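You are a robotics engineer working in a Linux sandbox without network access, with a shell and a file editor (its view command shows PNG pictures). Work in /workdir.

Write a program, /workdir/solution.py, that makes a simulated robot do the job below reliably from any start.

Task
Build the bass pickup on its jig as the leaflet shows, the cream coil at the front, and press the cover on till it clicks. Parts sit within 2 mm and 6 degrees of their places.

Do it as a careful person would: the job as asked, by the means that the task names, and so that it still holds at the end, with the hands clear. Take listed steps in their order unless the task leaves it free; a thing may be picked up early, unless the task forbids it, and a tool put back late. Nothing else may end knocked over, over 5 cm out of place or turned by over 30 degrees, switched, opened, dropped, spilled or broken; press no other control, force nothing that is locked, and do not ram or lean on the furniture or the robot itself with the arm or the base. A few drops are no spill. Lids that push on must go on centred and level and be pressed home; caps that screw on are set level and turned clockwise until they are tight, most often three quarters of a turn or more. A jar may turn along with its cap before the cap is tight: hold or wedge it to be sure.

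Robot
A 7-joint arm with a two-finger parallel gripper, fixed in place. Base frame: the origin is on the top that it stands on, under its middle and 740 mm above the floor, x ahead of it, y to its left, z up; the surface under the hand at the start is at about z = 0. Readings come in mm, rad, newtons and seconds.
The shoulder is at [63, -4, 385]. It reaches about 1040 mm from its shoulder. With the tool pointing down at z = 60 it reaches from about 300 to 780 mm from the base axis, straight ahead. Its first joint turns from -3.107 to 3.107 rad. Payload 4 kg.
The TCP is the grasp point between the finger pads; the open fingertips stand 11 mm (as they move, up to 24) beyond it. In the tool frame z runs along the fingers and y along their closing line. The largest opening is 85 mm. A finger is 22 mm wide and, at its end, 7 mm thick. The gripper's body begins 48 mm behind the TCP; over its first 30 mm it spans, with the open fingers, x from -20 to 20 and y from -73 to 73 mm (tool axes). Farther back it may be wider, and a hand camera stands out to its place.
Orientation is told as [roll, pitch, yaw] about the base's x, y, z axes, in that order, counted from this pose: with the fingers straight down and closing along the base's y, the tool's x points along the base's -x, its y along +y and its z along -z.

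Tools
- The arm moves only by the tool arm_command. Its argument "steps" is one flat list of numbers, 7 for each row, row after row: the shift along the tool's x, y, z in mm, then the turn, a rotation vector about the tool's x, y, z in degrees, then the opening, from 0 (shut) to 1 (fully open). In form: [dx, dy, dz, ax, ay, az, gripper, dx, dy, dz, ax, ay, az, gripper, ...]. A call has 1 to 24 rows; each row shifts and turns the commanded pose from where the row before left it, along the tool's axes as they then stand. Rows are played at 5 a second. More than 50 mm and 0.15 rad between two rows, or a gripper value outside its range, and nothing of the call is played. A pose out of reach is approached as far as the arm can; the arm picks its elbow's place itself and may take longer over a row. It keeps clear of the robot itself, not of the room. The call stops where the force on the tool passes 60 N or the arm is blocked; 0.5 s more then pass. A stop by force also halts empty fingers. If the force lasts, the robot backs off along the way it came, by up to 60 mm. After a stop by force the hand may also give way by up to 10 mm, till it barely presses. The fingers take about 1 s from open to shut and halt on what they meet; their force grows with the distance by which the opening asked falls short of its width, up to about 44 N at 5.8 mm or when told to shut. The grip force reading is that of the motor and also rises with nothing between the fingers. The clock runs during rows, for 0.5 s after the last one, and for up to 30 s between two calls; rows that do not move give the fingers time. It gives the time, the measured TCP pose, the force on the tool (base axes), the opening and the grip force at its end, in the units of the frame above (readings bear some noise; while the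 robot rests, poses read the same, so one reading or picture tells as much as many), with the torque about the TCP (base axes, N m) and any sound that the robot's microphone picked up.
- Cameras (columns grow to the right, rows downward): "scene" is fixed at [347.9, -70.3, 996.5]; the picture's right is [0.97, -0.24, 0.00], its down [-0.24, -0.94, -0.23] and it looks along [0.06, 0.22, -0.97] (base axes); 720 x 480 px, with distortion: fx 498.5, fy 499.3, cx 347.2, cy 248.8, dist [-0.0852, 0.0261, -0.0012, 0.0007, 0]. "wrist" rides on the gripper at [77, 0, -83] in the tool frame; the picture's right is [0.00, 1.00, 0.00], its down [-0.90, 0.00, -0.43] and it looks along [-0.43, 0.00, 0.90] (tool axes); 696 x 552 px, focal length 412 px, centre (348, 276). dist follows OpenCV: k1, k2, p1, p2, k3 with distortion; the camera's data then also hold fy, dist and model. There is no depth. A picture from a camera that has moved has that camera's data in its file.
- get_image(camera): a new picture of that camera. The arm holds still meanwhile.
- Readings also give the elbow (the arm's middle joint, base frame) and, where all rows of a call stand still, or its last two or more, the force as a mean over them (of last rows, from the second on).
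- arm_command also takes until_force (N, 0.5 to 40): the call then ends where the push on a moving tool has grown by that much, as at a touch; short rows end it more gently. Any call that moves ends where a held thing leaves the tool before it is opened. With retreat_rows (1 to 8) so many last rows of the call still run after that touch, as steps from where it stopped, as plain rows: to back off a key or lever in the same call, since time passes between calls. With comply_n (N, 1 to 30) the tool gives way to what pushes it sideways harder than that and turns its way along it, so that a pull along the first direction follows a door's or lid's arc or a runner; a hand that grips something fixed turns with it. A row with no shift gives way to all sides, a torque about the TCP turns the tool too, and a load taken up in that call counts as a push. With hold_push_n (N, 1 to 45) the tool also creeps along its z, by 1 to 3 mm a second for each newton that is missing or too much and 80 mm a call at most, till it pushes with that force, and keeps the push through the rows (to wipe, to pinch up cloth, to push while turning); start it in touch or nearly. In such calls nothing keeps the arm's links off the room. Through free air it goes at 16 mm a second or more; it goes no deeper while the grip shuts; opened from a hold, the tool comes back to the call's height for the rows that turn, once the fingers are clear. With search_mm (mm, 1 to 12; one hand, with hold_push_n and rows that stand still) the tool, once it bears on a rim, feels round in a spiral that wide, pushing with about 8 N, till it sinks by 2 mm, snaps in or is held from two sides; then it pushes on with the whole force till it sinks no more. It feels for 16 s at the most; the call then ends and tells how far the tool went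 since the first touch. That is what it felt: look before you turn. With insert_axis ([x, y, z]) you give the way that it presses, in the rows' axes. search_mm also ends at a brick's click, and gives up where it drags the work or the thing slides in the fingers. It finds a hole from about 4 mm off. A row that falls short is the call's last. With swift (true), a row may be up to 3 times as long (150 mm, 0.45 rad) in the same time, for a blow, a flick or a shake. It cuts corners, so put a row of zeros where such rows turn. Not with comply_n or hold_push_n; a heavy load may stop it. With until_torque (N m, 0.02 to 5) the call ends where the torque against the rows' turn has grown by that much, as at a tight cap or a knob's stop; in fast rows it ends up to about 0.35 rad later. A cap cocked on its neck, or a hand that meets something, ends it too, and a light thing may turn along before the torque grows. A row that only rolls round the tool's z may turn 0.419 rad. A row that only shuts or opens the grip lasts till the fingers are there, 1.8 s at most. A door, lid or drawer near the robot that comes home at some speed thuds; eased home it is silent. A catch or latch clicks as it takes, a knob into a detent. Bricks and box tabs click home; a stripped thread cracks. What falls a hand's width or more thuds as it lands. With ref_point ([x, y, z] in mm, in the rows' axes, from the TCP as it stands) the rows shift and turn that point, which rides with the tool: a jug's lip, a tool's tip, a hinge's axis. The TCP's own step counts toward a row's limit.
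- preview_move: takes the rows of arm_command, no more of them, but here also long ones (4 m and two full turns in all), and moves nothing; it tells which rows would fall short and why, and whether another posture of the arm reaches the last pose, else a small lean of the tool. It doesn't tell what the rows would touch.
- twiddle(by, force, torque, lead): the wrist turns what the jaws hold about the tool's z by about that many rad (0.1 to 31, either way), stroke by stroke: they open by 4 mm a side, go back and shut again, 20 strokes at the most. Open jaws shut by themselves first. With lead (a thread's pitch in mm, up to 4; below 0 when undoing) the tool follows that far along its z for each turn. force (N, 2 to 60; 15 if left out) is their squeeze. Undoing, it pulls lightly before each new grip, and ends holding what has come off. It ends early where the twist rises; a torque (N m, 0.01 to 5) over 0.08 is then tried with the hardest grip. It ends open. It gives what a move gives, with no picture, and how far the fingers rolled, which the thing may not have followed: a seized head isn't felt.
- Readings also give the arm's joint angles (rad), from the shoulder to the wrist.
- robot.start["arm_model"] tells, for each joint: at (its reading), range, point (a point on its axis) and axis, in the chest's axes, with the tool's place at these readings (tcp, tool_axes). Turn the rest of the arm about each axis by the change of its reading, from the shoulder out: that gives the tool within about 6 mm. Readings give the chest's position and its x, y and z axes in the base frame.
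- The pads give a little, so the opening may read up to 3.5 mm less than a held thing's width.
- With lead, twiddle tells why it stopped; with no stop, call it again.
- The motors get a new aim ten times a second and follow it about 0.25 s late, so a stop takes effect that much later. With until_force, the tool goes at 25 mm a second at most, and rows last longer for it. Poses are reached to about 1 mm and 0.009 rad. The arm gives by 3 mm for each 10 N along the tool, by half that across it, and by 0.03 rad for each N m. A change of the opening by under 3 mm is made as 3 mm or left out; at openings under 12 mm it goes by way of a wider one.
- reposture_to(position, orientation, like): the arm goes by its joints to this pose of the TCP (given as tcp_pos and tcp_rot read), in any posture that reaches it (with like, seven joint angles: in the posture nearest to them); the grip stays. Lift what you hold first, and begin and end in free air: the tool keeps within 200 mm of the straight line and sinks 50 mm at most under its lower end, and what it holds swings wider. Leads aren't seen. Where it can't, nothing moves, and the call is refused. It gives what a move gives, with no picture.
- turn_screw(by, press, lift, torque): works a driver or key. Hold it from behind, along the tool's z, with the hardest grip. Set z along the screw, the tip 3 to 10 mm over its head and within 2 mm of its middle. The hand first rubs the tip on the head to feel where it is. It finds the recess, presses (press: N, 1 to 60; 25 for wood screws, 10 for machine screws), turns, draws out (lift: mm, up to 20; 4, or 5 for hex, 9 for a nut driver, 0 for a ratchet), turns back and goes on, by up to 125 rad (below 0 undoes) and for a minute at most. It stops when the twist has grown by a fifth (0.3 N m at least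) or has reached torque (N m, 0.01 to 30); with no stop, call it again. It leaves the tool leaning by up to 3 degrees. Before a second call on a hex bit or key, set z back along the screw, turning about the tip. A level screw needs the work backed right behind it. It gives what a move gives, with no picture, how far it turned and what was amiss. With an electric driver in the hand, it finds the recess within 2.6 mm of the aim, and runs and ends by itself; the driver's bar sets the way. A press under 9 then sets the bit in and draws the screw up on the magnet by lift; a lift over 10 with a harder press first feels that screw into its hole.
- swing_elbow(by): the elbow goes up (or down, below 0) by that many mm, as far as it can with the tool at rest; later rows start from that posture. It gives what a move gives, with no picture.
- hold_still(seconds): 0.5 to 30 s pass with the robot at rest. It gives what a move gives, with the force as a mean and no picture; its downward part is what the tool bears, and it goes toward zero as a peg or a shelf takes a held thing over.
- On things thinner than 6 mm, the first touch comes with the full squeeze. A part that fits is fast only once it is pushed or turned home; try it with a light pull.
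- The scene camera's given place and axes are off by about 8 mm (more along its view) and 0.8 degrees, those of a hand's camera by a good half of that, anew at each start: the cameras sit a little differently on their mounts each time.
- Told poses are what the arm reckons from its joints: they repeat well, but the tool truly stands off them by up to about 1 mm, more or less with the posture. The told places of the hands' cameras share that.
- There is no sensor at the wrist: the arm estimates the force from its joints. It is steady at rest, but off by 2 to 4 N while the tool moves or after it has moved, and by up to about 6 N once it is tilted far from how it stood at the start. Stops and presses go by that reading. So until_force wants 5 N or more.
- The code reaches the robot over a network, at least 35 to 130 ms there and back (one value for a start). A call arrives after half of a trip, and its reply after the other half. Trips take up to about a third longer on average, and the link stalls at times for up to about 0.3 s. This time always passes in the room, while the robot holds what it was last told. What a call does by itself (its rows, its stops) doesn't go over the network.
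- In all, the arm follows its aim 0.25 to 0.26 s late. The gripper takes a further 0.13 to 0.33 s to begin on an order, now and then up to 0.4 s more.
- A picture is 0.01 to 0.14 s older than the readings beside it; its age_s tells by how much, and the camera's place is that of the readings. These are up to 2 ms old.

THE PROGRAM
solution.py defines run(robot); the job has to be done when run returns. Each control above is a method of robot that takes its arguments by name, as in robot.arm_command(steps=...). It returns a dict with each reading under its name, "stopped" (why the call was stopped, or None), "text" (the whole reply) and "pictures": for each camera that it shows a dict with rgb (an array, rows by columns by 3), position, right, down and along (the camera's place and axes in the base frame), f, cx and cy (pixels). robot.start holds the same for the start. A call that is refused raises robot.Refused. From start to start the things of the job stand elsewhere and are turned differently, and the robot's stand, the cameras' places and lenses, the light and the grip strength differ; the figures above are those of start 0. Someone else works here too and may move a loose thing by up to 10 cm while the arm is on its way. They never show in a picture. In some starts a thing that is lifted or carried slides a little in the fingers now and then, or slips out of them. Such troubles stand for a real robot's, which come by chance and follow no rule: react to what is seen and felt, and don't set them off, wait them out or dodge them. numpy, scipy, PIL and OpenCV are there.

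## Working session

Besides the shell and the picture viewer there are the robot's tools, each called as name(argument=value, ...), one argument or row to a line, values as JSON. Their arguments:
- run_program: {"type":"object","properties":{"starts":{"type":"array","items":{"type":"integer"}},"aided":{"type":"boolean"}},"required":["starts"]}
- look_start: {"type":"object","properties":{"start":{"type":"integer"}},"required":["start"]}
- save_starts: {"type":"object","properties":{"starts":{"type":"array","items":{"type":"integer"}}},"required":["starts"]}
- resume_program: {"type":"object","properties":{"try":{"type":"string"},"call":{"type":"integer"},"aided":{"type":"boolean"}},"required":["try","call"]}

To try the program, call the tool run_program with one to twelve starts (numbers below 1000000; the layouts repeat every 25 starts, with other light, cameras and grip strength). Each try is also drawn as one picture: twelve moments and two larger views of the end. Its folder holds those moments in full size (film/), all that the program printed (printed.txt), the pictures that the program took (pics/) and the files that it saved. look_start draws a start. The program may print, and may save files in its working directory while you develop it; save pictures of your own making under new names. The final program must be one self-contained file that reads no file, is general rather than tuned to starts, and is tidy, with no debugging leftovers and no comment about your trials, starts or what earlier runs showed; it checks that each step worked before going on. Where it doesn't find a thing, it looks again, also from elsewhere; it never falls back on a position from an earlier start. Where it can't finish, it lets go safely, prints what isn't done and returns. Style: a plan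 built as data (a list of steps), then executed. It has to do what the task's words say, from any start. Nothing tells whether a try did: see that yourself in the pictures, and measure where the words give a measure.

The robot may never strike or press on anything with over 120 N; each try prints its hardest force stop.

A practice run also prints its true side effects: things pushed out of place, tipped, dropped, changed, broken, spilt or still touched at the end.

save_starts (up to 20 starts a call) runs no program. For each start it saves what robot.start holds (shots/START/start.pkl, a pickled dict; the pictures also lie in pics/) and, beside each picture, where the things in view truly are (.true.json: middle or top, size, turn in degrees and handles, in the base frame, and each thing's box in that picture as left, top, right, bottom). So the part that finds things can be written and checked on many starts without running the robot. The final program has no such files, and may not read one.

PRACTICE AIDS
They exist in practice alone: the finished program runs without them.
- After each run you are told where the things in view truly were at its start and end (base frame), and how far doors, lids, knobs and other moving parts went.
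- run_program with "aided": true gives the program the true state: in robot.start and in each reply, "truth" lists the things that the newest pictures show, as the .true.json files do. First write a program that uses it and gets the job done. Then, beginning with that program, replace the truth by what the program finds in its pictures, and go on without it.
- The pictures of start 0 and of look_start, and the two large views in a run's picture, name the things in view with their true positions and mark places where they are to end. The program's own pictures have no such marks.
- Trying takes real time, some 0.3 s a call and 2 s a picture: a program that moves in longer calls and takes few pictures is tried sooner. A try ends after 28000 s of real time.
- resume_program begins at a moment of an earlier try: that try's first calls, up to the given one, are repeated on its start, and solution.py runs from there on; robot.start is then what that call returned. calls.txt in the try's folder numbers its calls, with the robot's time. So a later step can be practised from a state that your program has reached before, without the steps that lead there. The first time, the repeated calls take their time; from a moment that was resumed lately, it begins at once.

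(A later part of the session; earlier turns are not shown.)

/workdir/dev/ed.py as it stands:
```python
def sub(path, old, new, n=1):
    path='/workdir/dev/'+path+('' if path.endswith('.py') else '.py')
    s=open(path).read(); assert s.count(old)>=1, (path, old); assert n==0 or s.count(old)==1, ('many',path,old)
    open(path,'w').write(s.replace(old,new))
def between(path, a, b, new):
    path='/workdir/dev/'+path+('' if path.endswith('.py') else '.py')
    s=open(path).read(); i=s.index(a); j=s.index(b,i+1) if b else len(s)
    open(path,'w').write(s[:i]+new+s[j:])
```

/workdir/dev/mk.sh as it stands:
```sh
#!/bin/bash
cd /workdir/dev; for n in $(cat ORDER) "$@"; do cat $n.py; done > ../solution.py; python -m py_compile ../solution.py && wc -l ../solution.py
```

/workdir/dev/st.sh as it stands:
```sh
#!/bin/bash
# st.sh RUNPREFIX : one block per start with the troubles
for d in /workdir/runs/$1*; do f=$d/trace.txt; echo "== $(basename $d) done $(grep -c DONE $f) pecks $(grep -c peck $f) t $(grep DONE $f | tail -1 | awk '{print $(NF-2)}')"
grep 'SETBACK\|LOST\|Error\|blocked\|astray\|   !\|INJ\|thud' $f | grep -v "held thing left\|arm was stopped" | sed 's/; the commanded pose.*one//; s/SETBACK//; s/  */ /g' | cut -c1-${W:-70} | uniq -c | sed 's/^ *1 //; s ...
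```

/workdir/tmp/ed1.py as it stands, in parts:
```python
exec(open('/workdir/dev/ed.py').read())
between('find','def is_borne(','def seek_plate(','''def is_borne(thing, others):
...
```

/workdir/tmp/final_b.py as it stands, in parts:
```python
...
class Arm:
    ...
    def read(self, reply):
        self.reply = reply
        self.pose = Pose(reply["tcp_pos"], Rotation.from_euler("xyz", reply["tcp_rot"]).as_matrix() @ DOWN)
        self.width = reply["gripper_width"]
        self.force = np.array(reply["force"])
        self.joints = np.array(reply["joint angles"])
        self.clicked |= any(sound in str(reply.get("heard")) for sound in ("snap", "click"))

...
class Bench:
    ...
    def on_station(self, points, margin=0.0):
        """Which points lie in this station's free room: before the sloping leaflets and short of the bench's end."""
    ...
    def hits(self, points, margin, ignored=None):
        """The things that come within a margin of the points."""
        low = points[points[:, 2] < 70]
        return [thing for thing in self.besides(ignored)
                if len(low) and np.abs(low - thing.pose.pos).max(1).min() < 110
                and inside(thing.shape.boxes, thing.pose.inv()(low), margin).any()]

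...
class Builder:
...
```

```bash
cd /workdir && cat > tmp/e.py <<'EOF'
exec(open('/workdir/dev/ed.py').read())
sub('grasp','''            if bench.on_station(body + shift, 10).all() \\
                    and not any(bench.hits(body + shift * gone / distance, 0, mover) for gone in range(distance, 0, -7)):
''','''            swept = (body + shift * gone / distance for gone in range(distance, 0, -7))
            if bench.on_station(body + shift, 10).all() and not any(bench.hits(points, 0, mover) for points in swept):
''')
EOF
python tmp/e.py && python dev/final.py tmp/final_b.py; cat > dev/x7.py <<'EOF'
PLAN = PLAN[:6]  #dbg
_do = Builder.do_next_step  #dbg
def do_j(self):  #dbg
    self.jolted = True  #dbg
    return _do(self)  #dbg
Builder.do_next_step = do_j  #dbg
EOF
dev/mk.sh x7
```

```text
unused run 1780
unused numpy 18
unused lower 1580
unused tuck_in 1584
unused snap_on 1599
1789 lines; long: 0
1847 ../solution.py
```

run_program(
  starts=[209,13,21,4,17,7],
  aided=true,
)

```text
start 209: the program ran to its end; ended at 336 s after 158 calls; force stops 0; side effects: none; picture: runs/044_start209/film.png
truly, at the start (base frame, mm): pickup base plate middle [359.0, 99.0, 10.0], turned 180.0 degrees; ceramic bar middle [317.0, 51.0, 5.0], turned 7.0 degrees; maple spacer middle [134.0, 290.0, 14.0], turned 1.0 degrees; cream coil middle [450.0, 337.0, 6.0], turned -13.0 degrees; maple spacer middle [132.0, 358.0, 14.0], turned 1.0 degrees; black coil middle [365.0, 347.0, 6.0], turned -75.0 degrees; pole piece middle [284.0, 397.0, 12.0], turned 38.0 degrees; pole piece middle [152.0, 325.0, 21.0], turned 65.0 degrees; pole piece middle [302.0, 366.0, 12.0], turned -47.0 degrees; pole piece middle [438.0, 232.0, 12.0], turned 142.0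 degrees; pole piece middle [466.0, 385.0, 12.0], turned -102.0 degrees; pole piece middle [138.0, 264.0, 12.0], turned -81.0 degrees; pole piece middle [460.0, 335.0, 12.0], turned -42.0 degrees; pole piece middle [215.0, 327.0, 12.0], turned -135.0 degrees; pickup cover middle [527.0, 241.0, 12.0], turned 0.0 degrees; leaflet middle [342.0, 530.0, 133.0], turned 2.0 degrees
truly, at the end (base frame, mm): pickup base plate middle [320.0, 230.0, 36.0], turned 180.0 degrees; ceramic bar middle [321.0, 229.0, 34.0], turned 0.0 degrees; maple spacer middle [320.0, 209.0, 34.0], turned 0.0 degrees; cream coil middle [321.0, 218.0, 45.0], turned 0.0 degrees; maple spacer middle [321.0, 251.0, 34.0], turned 0.0 degrees; black coil middle [321.0, 242.0, 45.0], turned 180.0 degrees; pole piece middle [152.0, 325.0, 21.0], turned 65.0 degrees; pole piece middle [302.0, 366.0, 12.0], turned -47.0 degrees; pole piece middle [438.0, 232.0, 12.0], turned 142.0 degrees; pole piece middle [466.0, 385.0, 12.0], turned -102.0 degrees; pole piece middle [138.0, 264.0, 12.0], turned -81.0 degrees; pole piece middle [540.0, 330.0, 12.0], turned -48.0 degrees; pole piece middle [215.0, 327.0, 12.0], turned -135.0 degrees; pickup cover middle [527.0, 241.0, 12.0], turned 0.0 degrees; pole block middle [144.0, 200.0, 8.0], turned 0.0 degrees; plate block middle [495.0, 180.0, 8.0], turned 0.0 degrees
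The pickup is built.

start 13: the program ran to its end; ended at 274 s after 140 calls; force stops 0; side effects: none; picture: runs/044_start13/film.png
truly, at the start (base frame, mm): pickup base plate middle [581.0, -469.0, 10.0], turned -89.0 degrees; ceramic bar middle [442.0, -294.0, 5.0], turned -29.0 degrees; maple spacer middle [508.0, -97.0, 14.0], turned -47.0 degrees; cream coil middle [756.0, -286.0, 6.0], turned -45.0 degrees; maple spacer middle [558.0, -50.0, 14.0], turned -47.0 degrees; black coil middle [599.0, -138.0, 6.0], turned -151.0 degrees; pole piece middle [377.0, -198.0, 12.0], turned 50.0 degrees; pole piece middle [454.0, -93.0, 12.0], turned 76.0 degrees; pole piece middle [377.0, -288.0, 12.0], turned 59.0 degrees; pole piece middle [459.0, -255.0, 12.0], turned -151.0 degrees; pole piece middle [687.0, -213.0, 12.0], turned -53.0 degrees; pole piece middle [658.0, -188.0, 12.0], turned -14.0 degrees; pole piece middle [528.0, -344.0, 12.0], turned 104.0 degrees; pole piece middle [710.0, -192.0, 12.0], turned 78.0 degrees; pickup cover middle [722.0, -387.0, 12.0], turned -59.0 degrees; pole block middle [455.0, -173.0, 8.0], turned -45.0 degrees
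truly, at the end (base frame, mm): pickup base plate middle [601.0, -276.0, 36.0], turned -45.0 degrees; ceramic bar middle [602.0, -276.0, 34.0], turned -45.0 degrees; maple spacer middle [586.0, -291.0, 34.0], turned -45.0 degrees; cream coil middle [593.0, -284.0, 45.0], turned -45.0 degrees; maple spacer middle [616.0, -261.0, 34.0], turned -45.0 degrees; black coil middle [610.0, -268.0, 45.0], turned 135.0 degrees; pole piece middle [377.0, -198.0, 12.0], turned 50.0 degrees; pole piece middle [454.0, -93.0, 12.0], turned 76.0 degrees; pole piece middle [377.0, -288.0, 12.0], turned 59.0 degrees; pole piece middle [459.0, -255.0, 12.0], turned -151.0 degrees; pole piece middle [687.0, -213.0, 12.0], turned -53.0 degrees; pole piece middle [658.0, -188.0, 12.0], turned -14.0 degrees; pole piece middle [528.0, -344.0, 12.0], turned 104.0 degrees; pole piece middle [710.0, -192.0, 12.0], turned 78.0 degrees; pickup cover middle [722.0, -387.0, 12.0], turned -59.0 degrees; pole block middle [455.0, -173.0, 8.0], turned -45.0 degrees
The pickup is built.

start 21: the program ran to its end; ended at 278 s after 140 calls; force stops 0; side effects: none; picture: runs/044_start21/film.png
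truly, at the start (base frame, mm): pickup base plate middle [344.0, 501.0, 21.0], turned 20.0 degrees; ceramic bar middle [133.0, 641.0, 5.0], turned -166.0 degrees; maple spacer middle [-23.0, 382.0, 14.0], turned 46.0 degrees; cream coil middle [248.0, 667.0, 6.0], turned 140.0 degrees; maple spacer middle [-72.0, 429.0, 14.0], turned 46.0 degrees; black coil middle [45.0, 516.0, 6.0], turned 58.0 degrees; pole piece middle [222.0, 380.0, 12.0], turned 132.0 degrees; pole piece middle [191.0, 266.0, 12.0], turned 92.0 degrees; pole piece middle [24.0, 444.0, 12.0], turned 132.0 degrees; pole piece middle [45.0, 580.0, 12.0], turned 75.0 degrees; pole piece middle [185.0, 402.0, 12.0], turned -61.0 degrees; pole piece middle [85.0, 225.0, 12.0], turned -100.0 degrees; pole piece middle [225.0, 326.0, 12.0], turned -94.0 degrees; pole piece middle [-17.0, 338.0, 12.0], turned 33.0 degrees; pickup cover middle [191.0, 588.0, 12.0], turned -145.0 degrees; slotted block middle [-47.0, 406.0, 6.0], turned 46.0 degrees
truly, at the end (base frame, mm): pickup base plate middle [135.0, 460.0, 36.0], turned 45.0 degrees; ceramic bar middle [135.0, 460.0, 34.0], turned -135.0 degrees; maple spacer middle [150.0, 445.0, 34.0], turned 45.0 degrees; cream coil middle [143.0, 451.0, 45.0], turned 45.0 degrees; maple spacer middle [120.0, 475.0, 34.0], turned 45.0 degrees; black coil middle [127.0, 468.0, 45.0], turned 45.0 degrees; pole piece middle [222.0, 380.0, 12.0], turned 132.0 degrees; pole piece middle [191.0, 266.0, 12.0], turned 92.0 degrees; pole piece middle [24.0, 444.0, 12.0], turned 132.0 degrees; pole piece middle [45.0, 580.0, 12.0], turned 75.0 degrees; pole piece middle [185.0, 402.0, 12.0], turned -61.0 degrees; pole piece middle [85.0, 225.0, 12.0], turned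 -100.0 degrees; pole piece middle [225.0, 326.0, 12.0], turned -94.0 degrees; pole piece middle [-17.0, 338.0, 12.0], turned 33.0 degrees; pickup cover middle [191.0, 588.0, 12.0], turned -145.0 degrees; slotted block middle [-47.0, 406.0, 6.0], turned 46.0 degrees
The pickup is built.

start 4: the program ran to its end; ended at 350 s after 175 calls; force stops 0; side effects: none; picture: runs/044_start4/film.png
truly, at the start (base frame, mm): pickup base plate middle [737.0, -238.0, 18.0], turned 142.0 degrees; ceramic bar middle [402.0, -340.0, 5.0], turned 7.0 degrees; maple spacer middle [545.0, -138.0, 14.0], turned -45.0 degrees; cream coil middle [857.0, -315.0, 6.0], turned -63.0 degrees; maple spacer middle [593.0, -90.0, 14.0], turned -45.0 degrees; black coil middle [767.0, -252.0, 6.0], turned -67.0 degrees; pole piece middle [441.0, -399.0, 12.0], turned 8.0 degrees; pole piece middle [513.0, -382.0, 12.0], turned 129.0 degrees; pole piece middle [591.0, -137.0, 21.0], turned 84.0 degrees; pole piece middle [655.0, -135.0, 12.0], turned -31.0 degrees; pole piece middle [658.0, -176.0, 12.0], turned 145.0 degrees; pole piece middle [515.0, -309.0, 12.0], turned -58.0 degrees; pole piece middle [526.0, -177.0, 12.0], turned -38.0 degrees; pole piece middle [579.0, -402.0, 12.0], turned -32.0 degrees; pickup cover middle [829.0, -420.0, 12.0], turned -40.0 degrees; pole block middle [491.0, -208.0, 8.0], turned -45.0 degrees
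truly, at the end (base frame, mm): pickup base plate middle [637.0, -311.0, 36.0], turned 135.0 degrees; ceramic bar middle [637.0, -311.0, 34.0], turned -45.0 degrees; maple spacer middle [623.0, -326.0, 34.0], turned -45.0 degrees; cream coil middle [628.0, -319.0, 45.0], turned -45.0 degrees; maple spacer middle [652.0, -297.0, 34.0], turned -45.0 degrees; black coil middle [645.0, -303.0, 45.0], turned -45.0 degrees; pole piece middle [441.0, -399.0, 12.0], turned 8.0 degrees; pole piece middle [513.0, -382.0, 12.0], turned 129.0 degrees; pole piece middle [591.0, -137.0, 21.0], turned 85.0 degrees; pole piece middle [655.0, -135.0, 12.0], turned -31.0 degrees; pole piece middle [658.0, -176.0, 12.0], turned 145.0 degrees; pole piece middle [515.0, -309.0, 12.0], turned -58.0 degrees; pole piece middle [526.0, -177.0, 12.0], turned -38.0 degrees; pole piece middle [579.0, -402.0, 12.0], turned -32.0 degrees; pickup cover middle [829.0, -420.0, 12.0], turned -40.0 degrees; pole block middle [491.0, -208.0, 8.0], turned -45.0 degrees
The pickup is built.

start 17: the program ran to its end; ended at 287 s after 140 calls; force stops 0; side effects: none; picture: runs/044_start17/film.png
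truly, at the start (base frame, mm): pickup base plate middle [620.0, -435.0, 10.0], turned -34.0 degrees; ceramic bar middle [626.0, -129.0, 5.0], turned -150.0 degrees; maple spacer middle [519.0, -115.0, 14.0], turned -45.0 degrees; cream coil middle [769.0, -292.0, 6.0], turned 147.0 degrees; maple spacer middle [567.0, -66.0, 14.0], turned -45.0 degrees; black coil middle [677.0, -171.0, 6.0], turned -171.0 degrees; pole piece middle [507.0, -348.0, 12.0], turned -50.0 degrees; pole piece middle [360.0, -301.0, 12.0], turned 44.0 degrees; pole piece middle [443.0, -264.0, 12.0], turned 165.0 degrees; pole piece middle [533.0, 13.0, 12.0], turned -79.0 degrees; pole piece middle [469.0, -283.0, 12.0], turned -150.0 degrees; pole piece middle [352.0, -253.0, 12.0], turned 160.0 degrees; pole piece middle [554.0, -101.0, 21.0], turned 140.0 degrees; pole piece middle [467.0, -338.0, 12.0], turned -52.0 degrees; pickup cover middle [769.0, -396.0, 12.0], turned -46.0 degrees; leaflet middle [434.0, 278.0, 133.0], turned -45.0 degrees
truly, at the end (base frame, mm): pickup base plate middle [602.0, -276.0, 36.0], turned 135.0 degrees; ceramic bar middle [602.0, -276.0, 34.0], turned 135.0 degrees; maple spacer middle [587.0, -291.0, 34.0], turned -45.0 degrees; cream coil middle [594.0, -284.0, 45.0], turned 135.0 degrees; maple spacer middle [617.0, -261.0, 34.0], turned -45.0 degrees; black coil middle [610.0, -268.0, 45.0], turned 135.0 degrees; pole piece middle [507.0, -348.0, 12.0], turned -50.0 degrees; pole piece middle [360.0, -301.0, 12.0], turned 44.0 degrees; pole piece middle [443.0, -264.0, 12.0], turned 165.0 degrees; pole piece middle [533.0, 13.0, 12.0], turned -79.0 degrees; pole piece middle [469.0, -283.0, 12.0], turned -150.0 degrees; pole piece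 middle [352.0, -253.0, 12.0], turned 160.0 degrees; pole piece middle [554.0, -101.0, 21.0], turned 140.0 degrees; pole piece middle [467.0, -338.0, 12.0], turned -52.0 degrees; pickup cover middle [769.0, -396.0, 12.0], turned -46.0 degrees; slotted block middle [543.0, -91.0, 6.0], turned -45.0 degrees
The pickup is built.

start 7: the program ran to its end; ended at 302 s after 148 calls; force stops 0; side effects: none; picture: runs/044_start7/film.png
truly, at the start (base frame, mm): pickup base plate middle [481.0, 100.0, 10.0], turned -145.0 degrees; maple spacer middle [148.0, 286.0, 14.0], turned 0.0 degrees; cream coil middle [484.0, 394.0, 6.0], turned 0.0 degrees; maple spacer middle [148.0, 354.0, 14.0], turned 0.0 degrees; black coil middle [393.0, 343.0, 6.0], turned -111.0 degrees; pole piece middle [378.0, 156.0, 12.0], turned 157.0 degrees; pole piece middle [324.0, 293.0, 12.0], turned -98.0 degrees; pole piece middle [275.0, 381.0, 12.0], turned -31.0 degrees; pole piece middle [203.0, 387.0, 12.0], turned 54.0 degrees; pole piece middle [259.0, 328.0, 12.0], turned -103.0 degrees; pole piece middle [310.0, 393.0, 12.0], turned -63.0 degrees; pickup cover middle [512.0, 309.0, 12.0], turned 10.0 degrees; plate block middle [495.0, 180.0, 8.0], turned 0.0 degrees; leaflet middle [369.0, 549.0, 133.0], turned -5.0 degrees
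truly, at the end (base frame, mm): pickup base plate middle [320.0, 230.0, 36.0], turned 0.0 degrees; ceramic bar middle [320.0, 230.0, 34.0], turned 0.0 degrees; maple spacer middle [321.0, 210.0, 34.0], turned 0.0 degrees; cream coil middle [321.0, 218.0, 45.0], turned 0.0 degrees; maple spacer middle [321.0, 251.0, 34.0], turned 0.0 degrees; black coil middle [320.0, 242.0, 45.0], turned -180.0 degrees; pole piece middle [378.0, 156.0, 12.0], turned 157.0 degrees; pole piece middle [324.0, 293.0, 12.0], turned -98.0 degrees; pole piece middle [275.0, 381.0, 12.0], turned -31.0 degrees; pole piece middle [200.0, -6.0, 12.0], turned 146.0 degrees; pole piece middle [203.0, 387.0, 12.0], turned 54.0 degrees; pole piece middle [259.0, 328.0, 12.0], turned -103.0 degrees; pole piece middle [310.0, 393.0, 12.0], turned -63.0 degrees; pickup cover middle [512.0, 309.0, 12.0], turned 10.0 degrees; slotted block middle [148.0, 320.0, 6.0], turned 0.0 degrees; pole block middle [144.0, 200.0, 8.0], turned 0.0 degrees
The pickup is built.
```

```bash
cd /workdir && dev/st.sh 044; for d in runs/044*; do echo $d; grep "^take spacer" $d/trace.txt | cut -c1-170; grep tucked $d/trace.txt; done; grep -h "seated" runs/044_start13/trace.txt | cut -c1-110
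```

```text
== 044_start13 done 6 pecks 3 t 272.2

== 044_start17 done 6 pecks 3 t 285.8

== 044_start209 done 6 pecks 3 t 334.1
blocked by pole piece;
== 044_start21 done 6 pecks 3 t 276.9

== 044_start4 done 6 pecks 3 t 348.8

== 044_start7 done 6 pecks 3 t 300.3

runs/044_start13
take spacer tool (507.95 -96.26 36.53 | 0.00 0.00 133.19) held (0.00 0.00 28.39 | 180.00 0.00 180.00) 4.9 12.5 True
take spacer tool (557.55 -49.44 36.48 | 0.00 0.00 133.20) held (0.00 0.00 28.39 | 180.00 0.00 180.00) 4.9 12.5 True
  tucked [1.13 0.03 0.38] [-0.1  1.3  3.6]
  tucked [-0.47 -0.6   0.34] [-3.3 -0.5  5.8]
  tucked [ 0.98 -0.47  0.56] [-0.6  1.3  5.6]
runs/044_start17
take spacer tool (519.88 -114.57 37.23 | 0.00 0.00 134.91) held (0.00 0.00 28.39 | 180.00 0.00 -0.00) 4.9 12.5 True
take spacer tool (567.57 -66.38 37.37 | 0.00 0.00 135.08) held (0.00 0.00 28.39 | 180.00 0.00 -0.00) 4.9 12.5 True
  tucked [1.48 0.2  0.69] [-0.6  1.6  2.5]
  tucked [ 0.1  -1.38  0.19] [-0.2  1.1  3.8]
  tucked [ 1.14 -0.23  0.1 ] [-2.3  2.2  5.3]
runs/044_start209
take spacer tool (137.90 289.86 39.58 | 0.00 -24.00 -178.63) held (8.66 -0.00 29.86 | 180.00 24.00 -0.00) 4.9 12.5 False
take spacer tool (461.72 110.10 28.25 | 0.00 0.00 -164.30) held (0.00 0.00 28.39 | 180.00 0.00 -0.00) 4.9 17 True
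take spacer tool (141.52 357.80 38.68 | 0.00 -8.00 -178.68) held (-5.12 0.00 30.70 | 180.00 8.00 -0.00) 4.9 12.5 True
  tucked [ 0.23  1.   -0.37] [-1.7  1.9  7.5]
  tucked [-1.17 -0.56 -0.19] [-1.3 -0.3  8. ]
  tucked [ 1.48  0.5  -0.04] [-0.3 -0.2  8.2]
runs/044_start21
take spacer tool (-17.15 387.50 36.95 | 0.00 0.00 -133.81) held (-8.00 0.00 28.39 | 180.00 0.00 -0.00) 4.9 12.5 True
take spacer tool (-72.08 428.70 36.92 | 0.00 0.00 -133.60) held (0.00 0.00 28.39 | 180.00 0.00 -0.00) 4.9 12.5 True
  tucked [-0.84  0.19  0.58] [1.1 0.2 7.5]
  tucked [1.18 0.27 0.55] [ 1.3 -0.9  7.7]
  tucked [0.08 1.19 0.13] [-1.6  2.2  7.7]
runs/044_start4
take spacer tool (544.95 -137.78 36.95 | 0.00 0.00 135.43) held (0.00 0.00 28.39 | 180.00 0.00 -0.00) 4.9 12.5 True
take spacer tool (592.75 -89.24 36.83 | 0.00 0.00 135.43) held (0.00 0.00 28.39 | 180.00 0.00 -0.00) 4.9 12.5 True
  tucked [1.   0.09 0.05] [-0.5  1.7  2.7]
  tucked [ 0.35 -1.21  0.34] [-3.9  0.9  2.8]
  tucked [ 0.9  -0.09  0.39] [0.5 3.8 3.4]
runs/044_start7
take spacer tool (174.05 285.78 38.46 | 0.00 -16.00 -179.98) held (-17.30 0.00 36.69 | 180.00 16.00 -0.00) 4.9 12.5 True
take spacer tool (156.99 353.54 37.77 | 0.00 -8.00 179.95) held (-5.12 0.00 30.70 | 180.00 8.00 -0.00) 4.9 12.5 True
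  tucked [-0.74  0.44  0.74] [-2.6  3.   8.3]
  tucked [ 0.44 -0.12 -0.15] [ 0.1 -1.   5.1]
  tucked [ 0.24  0.68 -0.47] [-0.7  4.1  4.5]
  seated (0.41 0.31 0.54 | -0.04 0.04 -0.07) 0.78 [0.44 0.37 0.6 ]
  seated (0.58 0.01 -0.49 | 0.08 -0.03 0.02) 0.90 [0.59 0.02 0.52]
  seated (0.58 -0.00 -0.49 | 0.07 -0.02 0.02) 0.89 [0.59 0.02 0.52]
  seated (0.15 0.15 -0.36 | -0.04 0.06 0.00) 0.92 [0.15 0.15 0.41]
  seated (0.44 -0.12 -0.21 | 0.09 -0.48 -0.00) 0.87 [0.44 0.12 0.56]
  seated (0.16 0.12 -0.42 | -0.05 0.03 -0.03) 0.92 [0.16 0.14 0.45]
  seated (0.57 0.02 -0.22 | 0.01 0.17 0.03) 0.84 [0.57 0.04 0.34]
  seated (0.52 -0.11 -0.29 | 0.05 -0.43 0.00) 0.89 [0.52 0.11 0.6 ]
  seated (0.15 0.13 -0.42 | -0.03 0.02 0.01) 0.90 [0.15 0.14 0.44]
  seated (0.58 -0.01 -0.24 | 0.01 0.11 0.03) 0.84 [0.58 0.03 0.32]
  seated (0.54 0.28 0.01 | -0.10 0.14 0.07) 0.89 [0.56 0.33 0.12]
  seated (0.57 -0.08 -0.28 | 0.02 -0.32 0.01) 0.84 [0.57 0.09 0.51]
  seated (0.50 0.04 -0.09 | 0.03 0.41 -0.04) 0.86 [0.51 0.07 0.39]
  seated (0.54 0.39 -0.04 | 0.10 0.12 0.02) 0.89 [0.55 0.4  0.13]
```

```bash
cd /workdir && dev/mk.sh inj
```

```text
1875 ../solution.py
```

run_program(
  starts=[101,105,110,114,118,122],
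  aided=true,
)

```text
start 101: the program ran to its end; ended at 723 s after 364 calls; force stops 0; side effects: none; picture: runs/045_start101/film.png
truly, at the start (base frame, mm): pickup base plate middle [741.0, -537.0, 20.0], turned -64.0 degrees; ceramic bar middle [569.0, -55.0, 14.0], turned -59.0 degrees; maple spacer middle [540.0, -73.0, 14.0], turned -59.0 degrees; cream coil middle [825.0, -323.0, 6.0], turned -18.0 degrees; maple spacer middle [598.0, -38.0, 14.0], turned -59.0 degrees; black coil middle [745.0, -252.0, 6.0], turned -64.0 degrees; pole piece middle [626.0, -144.0, 12.0], turned -81.0 degrees; pole piece middle [416.0, -265.0, 12.0], turned 110.0 degrees; pole piece middle [460.0, -284.0, 12.0], turned 24.0 degrees; pole piece middle [647.0, -179.0, 12.0], turned -70.0 degrees; pole piece middle [657.0, -224.0, 12.0], turned 115.0 degrees; pole piece middle [538.0, 35.0, 12.0], turned 72.0 degrees; pole piece middle [492.0, -115.0, 12.0], turned -65.0 degrees; pole piece middle [363.0, -131.0, 12.0], turned -11.0 degrees; pickup cover middle [749.0, -380.0, 12.0], turned -57.0 degrees; thumb screw middle [323.0, -104.0, 20.0], turned -45.0 degrees
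truly, at the end (base frame, mm): pickup base plate middle [602.0, -276.0, 36.0], turned 135.0 degrees; ceramic bar middle [602.0, -276.0, 34.0], turned -45.0 degrees; cream coil middle [593.0, -284.0, 45.0], turned -45.0 degrees; black coil middle [609.0, -267.0, 45.0], turned -45.0 degrees; pole piece middle [600.0, -291.0, 41.0], turned -95.0 degrees; pole piece middle [589.0, -247.0, 41.0], turned 125.0 degrees; pole piece middle [614.0, -304.0, 41.0], turned 41.0 degrees; pole piece middle [586.0, -277.0, 41.0], turned -71.0 degrees; pole piece middle [573.0, -264.0, 41.0], turned 129.0 degrees; pole piece middle [630.0, -288.0, 41.0], turned 64.0 degrees; pole piece middle [603.0, -261.0, 41.0], turned -59.0 degrees; pole piece middle [616.0, -274.0, 41.0], turned -2.0 degrees; pickup cover middle [602.0, -276.0, 41.0], turned -45.0 degrees; pole block middle [455.0, -173.0, 8.0], turned -45.0 degrees; slotted block middle [568.0, -56.0, 6.0], turned -59.0 degrees; plate block middle [689.0, -473.0, 8.0], turned -31.0 degrees
The pickup is built.

start 105: the program ran to its end; ended at 749 s after 372 calls; force stops 0; side effects: none; picture: runs/045_start105/film.png
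truly, at the start (base frame, mm): pickup base plate middle [118.0, -673.0, 10.0], turned 59.0 degrees; ceramic bar middle [137.0, -480.0, 5.0], turned 71.0 degrees; maple spacer middle [293.0, -239.0, 14.0], turned -90.0 degrees; cream coil middle [358.0, -590.0, 6.0], turned -109.0 degrees; maple spacer middle [361.0, -239.0, 14.0], turned -90.0 degrees; black coil middle [341.0, -362.0, 6.0], turned 73.0 degrees; pole piece middle [40.0, -411.0, 12.0], turned 6.0 degrees; pole piece middle [250.0, -317.0, 12.0], turned 175.0 degrees; pole piece middle [26.0, -314.0, 12.0], turned -37.0 degrees; pole piece middle [157.0, -370.0, 12.0], turned 119.0 degrees; pole piece middle [62.0, -551.0, 12.0], turned 171.0 degrees; pole piece middle [251.0, -533.0, 12.0], turned -177.0 degrees; pole piece middle [104.0, -288.0, 12.0], turned -159.0 degrees; pole piece middle [430.0, -255.0, 12.0], turned 180.0 degrees; pickup cover middle [283.0, -611.0, 12.0], turned -98.0 degrees; leaflet middle [511.0, -530.0, 133.0], turned -87.0 degrees
truly, at the end (base frame, mm): pickup base plate middle [230.0, -420.0, 36.0], turned 90.0 degrees; ceramic bar middle [230.0, -421.0, 34.0], turned 90.0 degrees; cream coil middle [218.0, -420.0, 45.0], turned -90.0 degrees; black coil middle [242.0, -420.0, 45.0], turned 90.0 degrees; pole piece middle [218.0, -430.0, 41.0], turned 39.0 degrees; pole piece middle [218.0, -392.0, 41.0], turned 177.0 degrees; pole piece middle [241.0, -392.0, 41.0], turned -9.0 degrees; pole piece middle [242.0, -430.0, 41.0], turned 130.0 degrees; pole piece middle [218.0, -449.0, 41.0], turned -164.0 degrees; pole piece middle [218.0, -411.0, 41.0], turned -159.0 degrees; pole piece middle [242.0, -449.0, 41.0], turned -96.0 degrees; pole piece middle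 [241.0, -411.0, 41.0], turned 128.0 degrees; pickup cover middle [230.0, -420.0, 41.0], turned -90.0 degrees; pole block middle [200.0, -244.0, 8.0], turned -90.0 degrees; plate block middle [184.0, -612.0, 8.0], turned -78.0 degrees; slotted block middle [326.0, -239.0, 6.0], turned -90.0 degrees
The pickup is built.

start 110: the program ran to its end; ended at 734 s after 385 calls; force stops 0; side effects: none; picture: runs/045_start110/film.png
truly, at the start (base frame, mm): pickup base plate middle [537.0, -445.0, 10.0], turned 74.0 degrees; ceramic bar middle [553.0, -65.0, 14.0], turned -31.0 degrees; maple spacer middle [535.0, -94.0, 14.0], turned -31.0 degrees; cream coil middle [805.0, -240.0, 6.0], turned -28.0 degrees; maple spacer middle [570.0, -36.0, 14.0], turned -31.0 degrees; black coil middle [669.0, -165.0, 6.0], turned -29.0 degrees; pole piece middle [501.0, -325.0, 12.0], turned -175.0 degrees; pole piece middle [380.0, -256.0, 12.0], turned 174.0 degrees; pole piece middle [448.0, -365.0, 12.0], turned -143.0 degrees; pole piece middle [728.0, -240.0, 12.0], turned 27.0 degrees; pole piece middle [503.0, -283.0, 12.0], turned 41.0 degrees; pole piece middle [681.0, -272.0, 12.0], turned -41.0 degrees; pole piece middle [480.0, 21.0, 12.0], turned -8.0 degrees; pole piece middle [480.0, -352.0, 12.0], turned 27.0 degrees; pickup cover middle [767.0, -377.0, 12.0], turned -38.0 degrees; slotted block middle [553.0, -65.0, 6.0], turned -31.0 degrees
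truly, at the end (base frame, mm): pickup base plate middle [537.0, -445.0, 10.0], turned 74.0 degrees; ceramic bar middle [553.0, -65.0, 14.0], turned -31.0 degrees; maple spacer middle [535.0, -94.0, 14.0], turned -31.0 degrees; cream coil middle [805.0, -240.0, 6.0], turned -28.0 degrees; maple spacer middle [570.0, -36.0, 14.0], turned -31.0 degrees; black coil middle [669.0, -165.0, 6.0], turned -29.0 degrees; pole piece middle [501.0, -325.0, 12.0], turned -175.0 degrees; pole piece middle [380.0, -256.0, 12.0], turned 174.0 degrees; pole piece middle [448.0, -365.0, 12.0], turned -143.0 degrees; pole piece middle [728.0, -240.0, 12.0], turned 27.0 degrees; pole piece middle [503.0, -283.0, 12.0], turned 41.0 degrees; pole piece middle [681.0, -272.0, 12.0], turned -41.0 degrees; pole piece middle [480.0, 21.0, 12.0], turned -8.0 degrees; pole piece middle [480.0, -352.0, 12.0], turned 27.0 degrees; pickup cover middle [767.0, -377.0, 12.0], turned -38.0 degrees; machine head middle [-277.0, 503.0, 23.0], turned -48.0 degrees
Not done: base plate onto the jig's pins; ceramic bar into the middle channel; spacer into the front channel; spacer into the back channel; cream coil onto the front posts; black coil onto the back posts; pole piece into hole 1 of the cream coil; pole piece into hole 2 of the cream coil; pole piece into hole 3 of the cream coil; pole piece into hole 4 of the cream coil; pole piece into hole 1 of the black coil; pole piece into hole 2 of the black coil; pole piece into hole 3 of the black coil; pole piece into hole 4 of the black coil; cover on till it clicks

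start 114: the program ran to its end; ended at 895 s after 445 calls; force stops 0; side effects: none; picture: runs/045_start114/film.png
truly, at the start (base frame, mm): pickup base plate middle [601.0, -437.0, 10.0], turned 47.0 degrees; ceramic bar middle [506.0, -393.0, 5.0], turned -117.0 degrees; maple spacer middle [567.0, -128.0, 14.0], turned -33.0 degrees; cream coil middle [876.0, -329.0, 6.0], turned 87.0 degrees; maple spacer middle [604.0, -71.0, 14.0], turned -33.0 degrees; black coil middle [717.0, -200.0, 6.0], turned -117.0 degrees; pole piece middle [461.0, -360.0, 12.0], turned 78.0 degrees; pole piece middle [417.0, -272.0, 12.0], turned -107.0 degrees; pole piece middle [497.0, -300.0, 12.0], turned 104.0 degrees; pole piece middle [349.0, -246.0, 12.0], turned 149.0 degrees; pole piece middle [775.0, -303.0, 12.0], turned -99.0 degrees; pole piece middle [627.0, -184.0, 12.0], turned -27.0 degrees; pole piece middle [670.0, -161.0, 12.0], turned -91.0 degrees; pole piece middle [559.0, -358.0, 12.0], turned -79.0 degrees; pickup cover middle [765.0, -395.0, 12.0], turned -50.0 degrees; slotted block middle [585.0, -99.0, 6.0], turned -33.0 degrees
truly, at the end (base frame, mm): pickup base plate middle [637.0, -311.0, 36.0], turned 135.0 degrees; ceramic bar middle [637.0, -312.0, 34.0], turned -45.0 degrees; cream coil middle [628.0, -319.0, 45.0], turned 136.0 degrees; black coil middle [645.0, -303.0, 45.0], turned -45.0 degrees; pole piece middle [638.0, -296.0, 41.0], turned 109.0 degrees; pole piece middle [652.0, -310.0, 41.0], turned -82.0 degrees; pole piece middle [635.0, -326.0, 41.0], turned 161.0 degrees; pole piece middle [665.0, -323.0, 41.0], turned 84.0 degrees; pole piece middle [649.0, -339.0, 41.0], turned -102.0 degrees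; pole piece middle [622.0, -313.0, 41.0], turned -33.0 degrees; pole piece middle [625.0, -283.0, 41.0], turned -98.0 degrees; pole piece middle [608.0, -299.0, 41.0], turned -46.0 degrees; pickup cover middle [637.0, -311.0, 41.0], turned -45.0 degrees; pole block middle [491.0, -208.0, 8.0], turned -45.0 degrees; plate block middle [725.0, -470.0, 8.0], turned -45.0 degrees; slotted block middle [585.0, -99.0, 6.0], turned -33.0 degrees
The pickup is built.

start 118: the program ran to its end; ended at 720 s after 361 calls; force stops 0; side effects: none; picture: runs/045_start118/film.png
truly, at the start (base frame, mm): pickup base plate middle [689.0, -494.0, 21.0], turned 162.0 degrees; ceramic bar middle [594.0, -173.0, 5.0], turned 155.0 degrees; maple spacer middle [513.0, -118.0, 14.0], turned -44.0 degrees; cream coil middle [787.0, -294.0, 6.0], turned -31.0 degrees; maple spacer middle [561.0, -69.0, 14.0], turned -44.0 degrees; black coil middle [687.0, -228.0, 6.0], turned -42.0 degrees; pole piece middle [676.0, -162.0, 12.0], turned 19.0 degrees; pole piece middle [373.0, -193.0, 12.0], turned 34.0 degrees; pole piece middle [682.0, -249.0, 12.0], turned 83.0 degrees; pole piece middle [713.0, -154.0, 12.0], turned -11.0 degrees; pole piece middle [728.0, -207.0, 12.0], turned 175.0 degrees; pole piece middle [606.0, -432.0, 12.0], turned 117.0 degrees; pole piece middle [436.0, -322.0, 12.0], turned -158.0 degrees; pole piece middle [658.0, -95.0, 12.0], turned -116.0 degrees; pickup cover middle [727.0, -356.0, 12.0], turned -44.0 degrees; slotted block middle [537.0, -94.0, 6.0], turned -44.0 degrees
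truly, at the end (base frame, mm): pickup base plate middle [602.0, -276.0, 36.0], turned 135.0 degrees; ceramic bar middle [602.0, -276.0, 34.0], turned 135.0 degrees; cream coil middle [593.0, -284.0, 45.0], turned -45.0 degrees; black coil middle [610.0, -268.0, 45.0], turned -45.0 degrees; pole piece middle [573.0, -264.0, 41.0], turned 28.0 degrees; pole piece middle [603.0, -261.0, 41.0], turned 34.0 degrees; pole piece middle [616.0, -275.0, 41.0], turned -31.0 degrees; pole piece middle [613.0, -304.0, 41.0], turned -17.0 degrees; pole piece middle [586.0, -277.0, 41.0], turned 170.0 degrees; pole piece middle [600.0, -291.0, 41.0], turned 140.0 degrees; pole piece middle [630.0, -288.0, 41.0], turned 17.0 degrees; pole piece middle [590.0, -248.0, 41.0], turned -112.0 degrees; pickup cover middle [602.0, -276.0, 41.0], turned -45.0 degrees; pole block middle [455.0, -173.0, 8.0], turned -45.0 degrees; slotted block middle [537.0, -94.0, 6.0], turned -45.0 degrees; plate block middle [703.0, -460.0, 8.0], turned -37.0 degrees
The pickup is built.

start 122: the program ran to its end; ended at 823 s after 423 calls; force stops 0; side effects: none; picture: runs/045_start122/film.png
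truly, at the start (base frame, mm): pickup base plate middle [535.0, -421.0, 10.0], turned -121.0 degrees; ceramic bar middle [542.0, -120.0, 14.0], turned -45.0 degrees; maple spacer middle [518.0, -144.0, 14.0], turned -45.0 degrees; cream coil middle [849.0, -313.0, 6.0], turned -38.0 degrees; maple spacer middle [567.0, -97.0, 14.0], turned -45.0 degrees; black coil middle [684.0, -221.0, 6.0], turned -42.0 degrees; pole piece middle [495.0, -312.0, 12.0], turned 61.0 degrees; pole piece middle [665.0, -105.0, 12.0], turned 30.0 degrees; pole piece middle [600.0, -50.0, 12.0], turned -19.0 degrees; pole piece middle [654.0, -157.0, 12.0], turned 76.0 degrees; pole piece middle [713.0, -151.0, 12.0], turned 176.0 degrees; pole piece middle [731.0, -320.0, 12.0], turned -132.0 degrees; pole piece middle [604.0, -197.0, 12.0], turned -118.0 degrees; pole piece middle [734.0, -271.0, 12.0], turned -146.0 degrees; pickup cover middle [792.0, -368.0, 12.0], turned 165.0 degrees; slotted block middle [542.0, -120.0, 6.0], turned -45.0 degrees
truly, at the end (base frame, mm): pickup base plate middle [601.0, -276.0, 36.0], turned -45.0 degrees; ceramic bar middle [602.0, -276.0, 34.0], turned -45.0 degrees; cream coil middle [593.0, -284.0, 45.0], turned -45.0 degrees; black coil middle [609.0, -267.0, 45.0], turned -46.0 degrees; pole piece middle [586.0, -277.0, 41.0], turned 83.0 degrees; pole piece middle [603.0, -261.0, 41.0], turned 8.0 degrees; pole piece middle [617.0, -274.0, 41.0], turned -33.0 degrees; pole piece middle [600.0, -291.0, 41.0], turned 59.0 degrees; pole piece middle [630.0, -288.0, 41.0], turned 106.0 degrees; pole piece middle [589.0, -247.0, 41.0], turned -112.0 degrees; pole piece middle [573.0, -264.0, 41.0], turned 173.0 degrees; pole piece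 middle [613.0, -304.0, 41.0], turned -141.0 degrees; pickup cover middle [601.0, -276.0, 41.0], turned 135.0 degrees; slotted block middle [553.0, -115.0, 6.0], turned -43.0 degrees; pole block middle [455.0, -173.0, 8.0], turned -45.0 degrees; plate block middle [689.0, -435.0, 8.0], turned -45.0 degrees
The pickup is built.
```

```bash
cd /workdir && N=20 dev/st.sh 045; head -60 runs/045_start110/trace.txt | cut -c1-200
```

```text
== 045_start101 done 15 pecks 12 t 721.2
INJ base plate 48;LOST base plate [ 528.04 -415.46 67.94] [ 527.9 -415.6 88. ];INJ base plate 24;LOST base plate [ 528.16 -427.47 43.84] [ 528.8 -427.4 64.1];INJ cream coil 29;LOST cream coil [ 798.7 -315.1 57.43] [ 798.8 -314.9 77.4];INJ cream coil 39;LOST cream coil [ 800.46 -312. 66.93] [ 799.4 -311.1 81.8];INJ black coil 52;LOST black coil [ 740.88 -244.66 82.09] [ 740.5 -244.7 101.8];INJ cover 37;LOST cover [ 747.37 -378.65 65.69] [ 747.5 -378.7 86. ];
== 045_start105 done 15 pecks 12 t 748.1
INJ carry spacer [-35. 42. 99.];LOST spacer [ 272.46 -385.09 100. ] [ 250.1 -420.3 67.5];INJ carry spacer [ 41. -139. 100.];LOST spacer [ 90.59 -460.72 100. ] [ 211.2 -430.8 99.6];INJ pole piece 39;LOST pole piece [ 156.79 -370.05 77.2 ] [ 156.3 -370.5 97.1];INJ pole piece 52;LOST pole piece [ 104.42 -289.73 91.58] [ 104.6 -289.5 111.5];
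== 045_start110 done 0 pecks 0 t 
14  the jig is not in sight;
== 045_start114 done 15 pecks 12 t 893.2
INJ spacer 39;LOST spacer [ 567.1 -127.7 75.59] [ 567.2 -127.9 96.1];INJ spacer 28;LOST spacer [ 571.27 -130.74 65.91] [ 571.1 -130.2 86.3];INJ cream coil 45;LOST cream coil [ 496.47 -424.03 71.18] [ 495.8 -424.9 90.7];INJ cream coil 35;LOST cream coil [ 496.91 -423.61 61.27] [ 497.6 -422.5 80.9];INJ black coil 44;LOST black coil [ 717.19 -200.56 75.09] [ 717. -200.6 95.8];the black coil is not where it was;INJ carry black coil [-25. 95. 101.];LOST black coil [ 686.26 -226.22 100. ] [ 665.7 -265.1 100.8];the black coil is not where it was;INJ pole piece 26;LOST pole piece [ 350.12 -246.43 64.62] [ 350.4 -246.3 84.1];
== 045_start118 done 15 pecks 12 t 719.1
INJ black coil 39;LOST black coil [ 675.09 -216.7 70.05] [ 674.9 -217.1 89.7];INJ pole piece 47;LOST pole piece [ 681.96 -248.76 84.11] [ 681.2 -249.2 104.6];INJ pole piece 52;LOST pole piece [ 435.98 -322.42 89.87] [ 436.4 -322.7 110.7];INJ cover 29;LOST cover [ 726.17 -354.86 57.07] [ 726.1 -355.1 77.6];
== 045_start122 done 15 pecks 12 t 821.4
the base plate is not where it was;INJ base plate 37;LOST base plate [ 453.38 -449.42 56.75] [ 453.2 -449.9 77.4];INJ base plate 44;LOST base plate [ 462.27 -459.78 63.89] [ 462.2 -460.5 84.5];INJ carry spacer [-60. 53. 101.];LOST spacer [ 596.25 -195.33 100. ] [ 615.5 -261.7 68.7];INJ spacer 27;LOST spacer [ 387.33 -291.8 55.64] [ 387.2 -292.1 75.2];INJ cream coil 34;LOST cream coil [ 530.9 -376.01 60.5 ] [ 530.3 -375.8 80.2];INJ pole piece 53;LOST pole piece [ 713.54 -151.38 89.93] [ 714. -151.2 109.9];
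  pic 0 t 9.8
  pic 1 t 13.4
  pic 2 t 20.8
  pic 3 t 24.5
  pic 4 t 27.9
  pic 5 t 31.3
  pic 6 t 34.7
  pic 7 t 37.9
  pic 8 t 41.1
  pic 9 t 44.3
  pic 10 t 47.5
SETBACK the jig is not in sight
  pic 11 t 59.7
  pic 12 t 62.5
  pic 13 t 69.5
  pic 14 t 73.3
  pic 15 t 76.5
  pic 16 t 79.8
  pic 17 t 83.2
  pic 18 t 86.5
  pic 19 t 89.8
  pic 20 t 93.0
  pic 21 t 96.5
SETBACK the jig is not in sight
  pic 22 t 110.3
  pic 23 t 113.6
  pic 24 t 122.5
  pic 25 t 126.2
  pic 26 t 129.9
  pic 27 t 133.6
  pic 28 t 137.0
  pic 29 t 140.6
  pic 30 t 144.0
  pic 31 t 147.6
  pic 32 t 152.2
SETBACK the jig is not in sight
  pic 33 t 164.7
  pic 34 t 167.9
  pic 35 t 176.6
  pic 36 t 180.2
  pic 37 t 183.6
  pic 38 t 187.0
  pic 39 t 190.3
  pic 40 t 193.7
  pic 41 t 197.1
  pic 42 t 200.6
  pic 43 t 205.4
SETBACK the jig is not in sight
  pic 44 t 218.7
  pic 45 t 222.7
  pic 46 t 231.6
  pic 47 t 235.1
  pic 48 t 238.6
  pic 49 t 242.1
  pic 50 t 245.6
  pic 51 t 248.9
  pic 52 t 252.4
  pic 53 t 256.0
  pic 54 t 260.7
SETBACK the jig is not in sight
```

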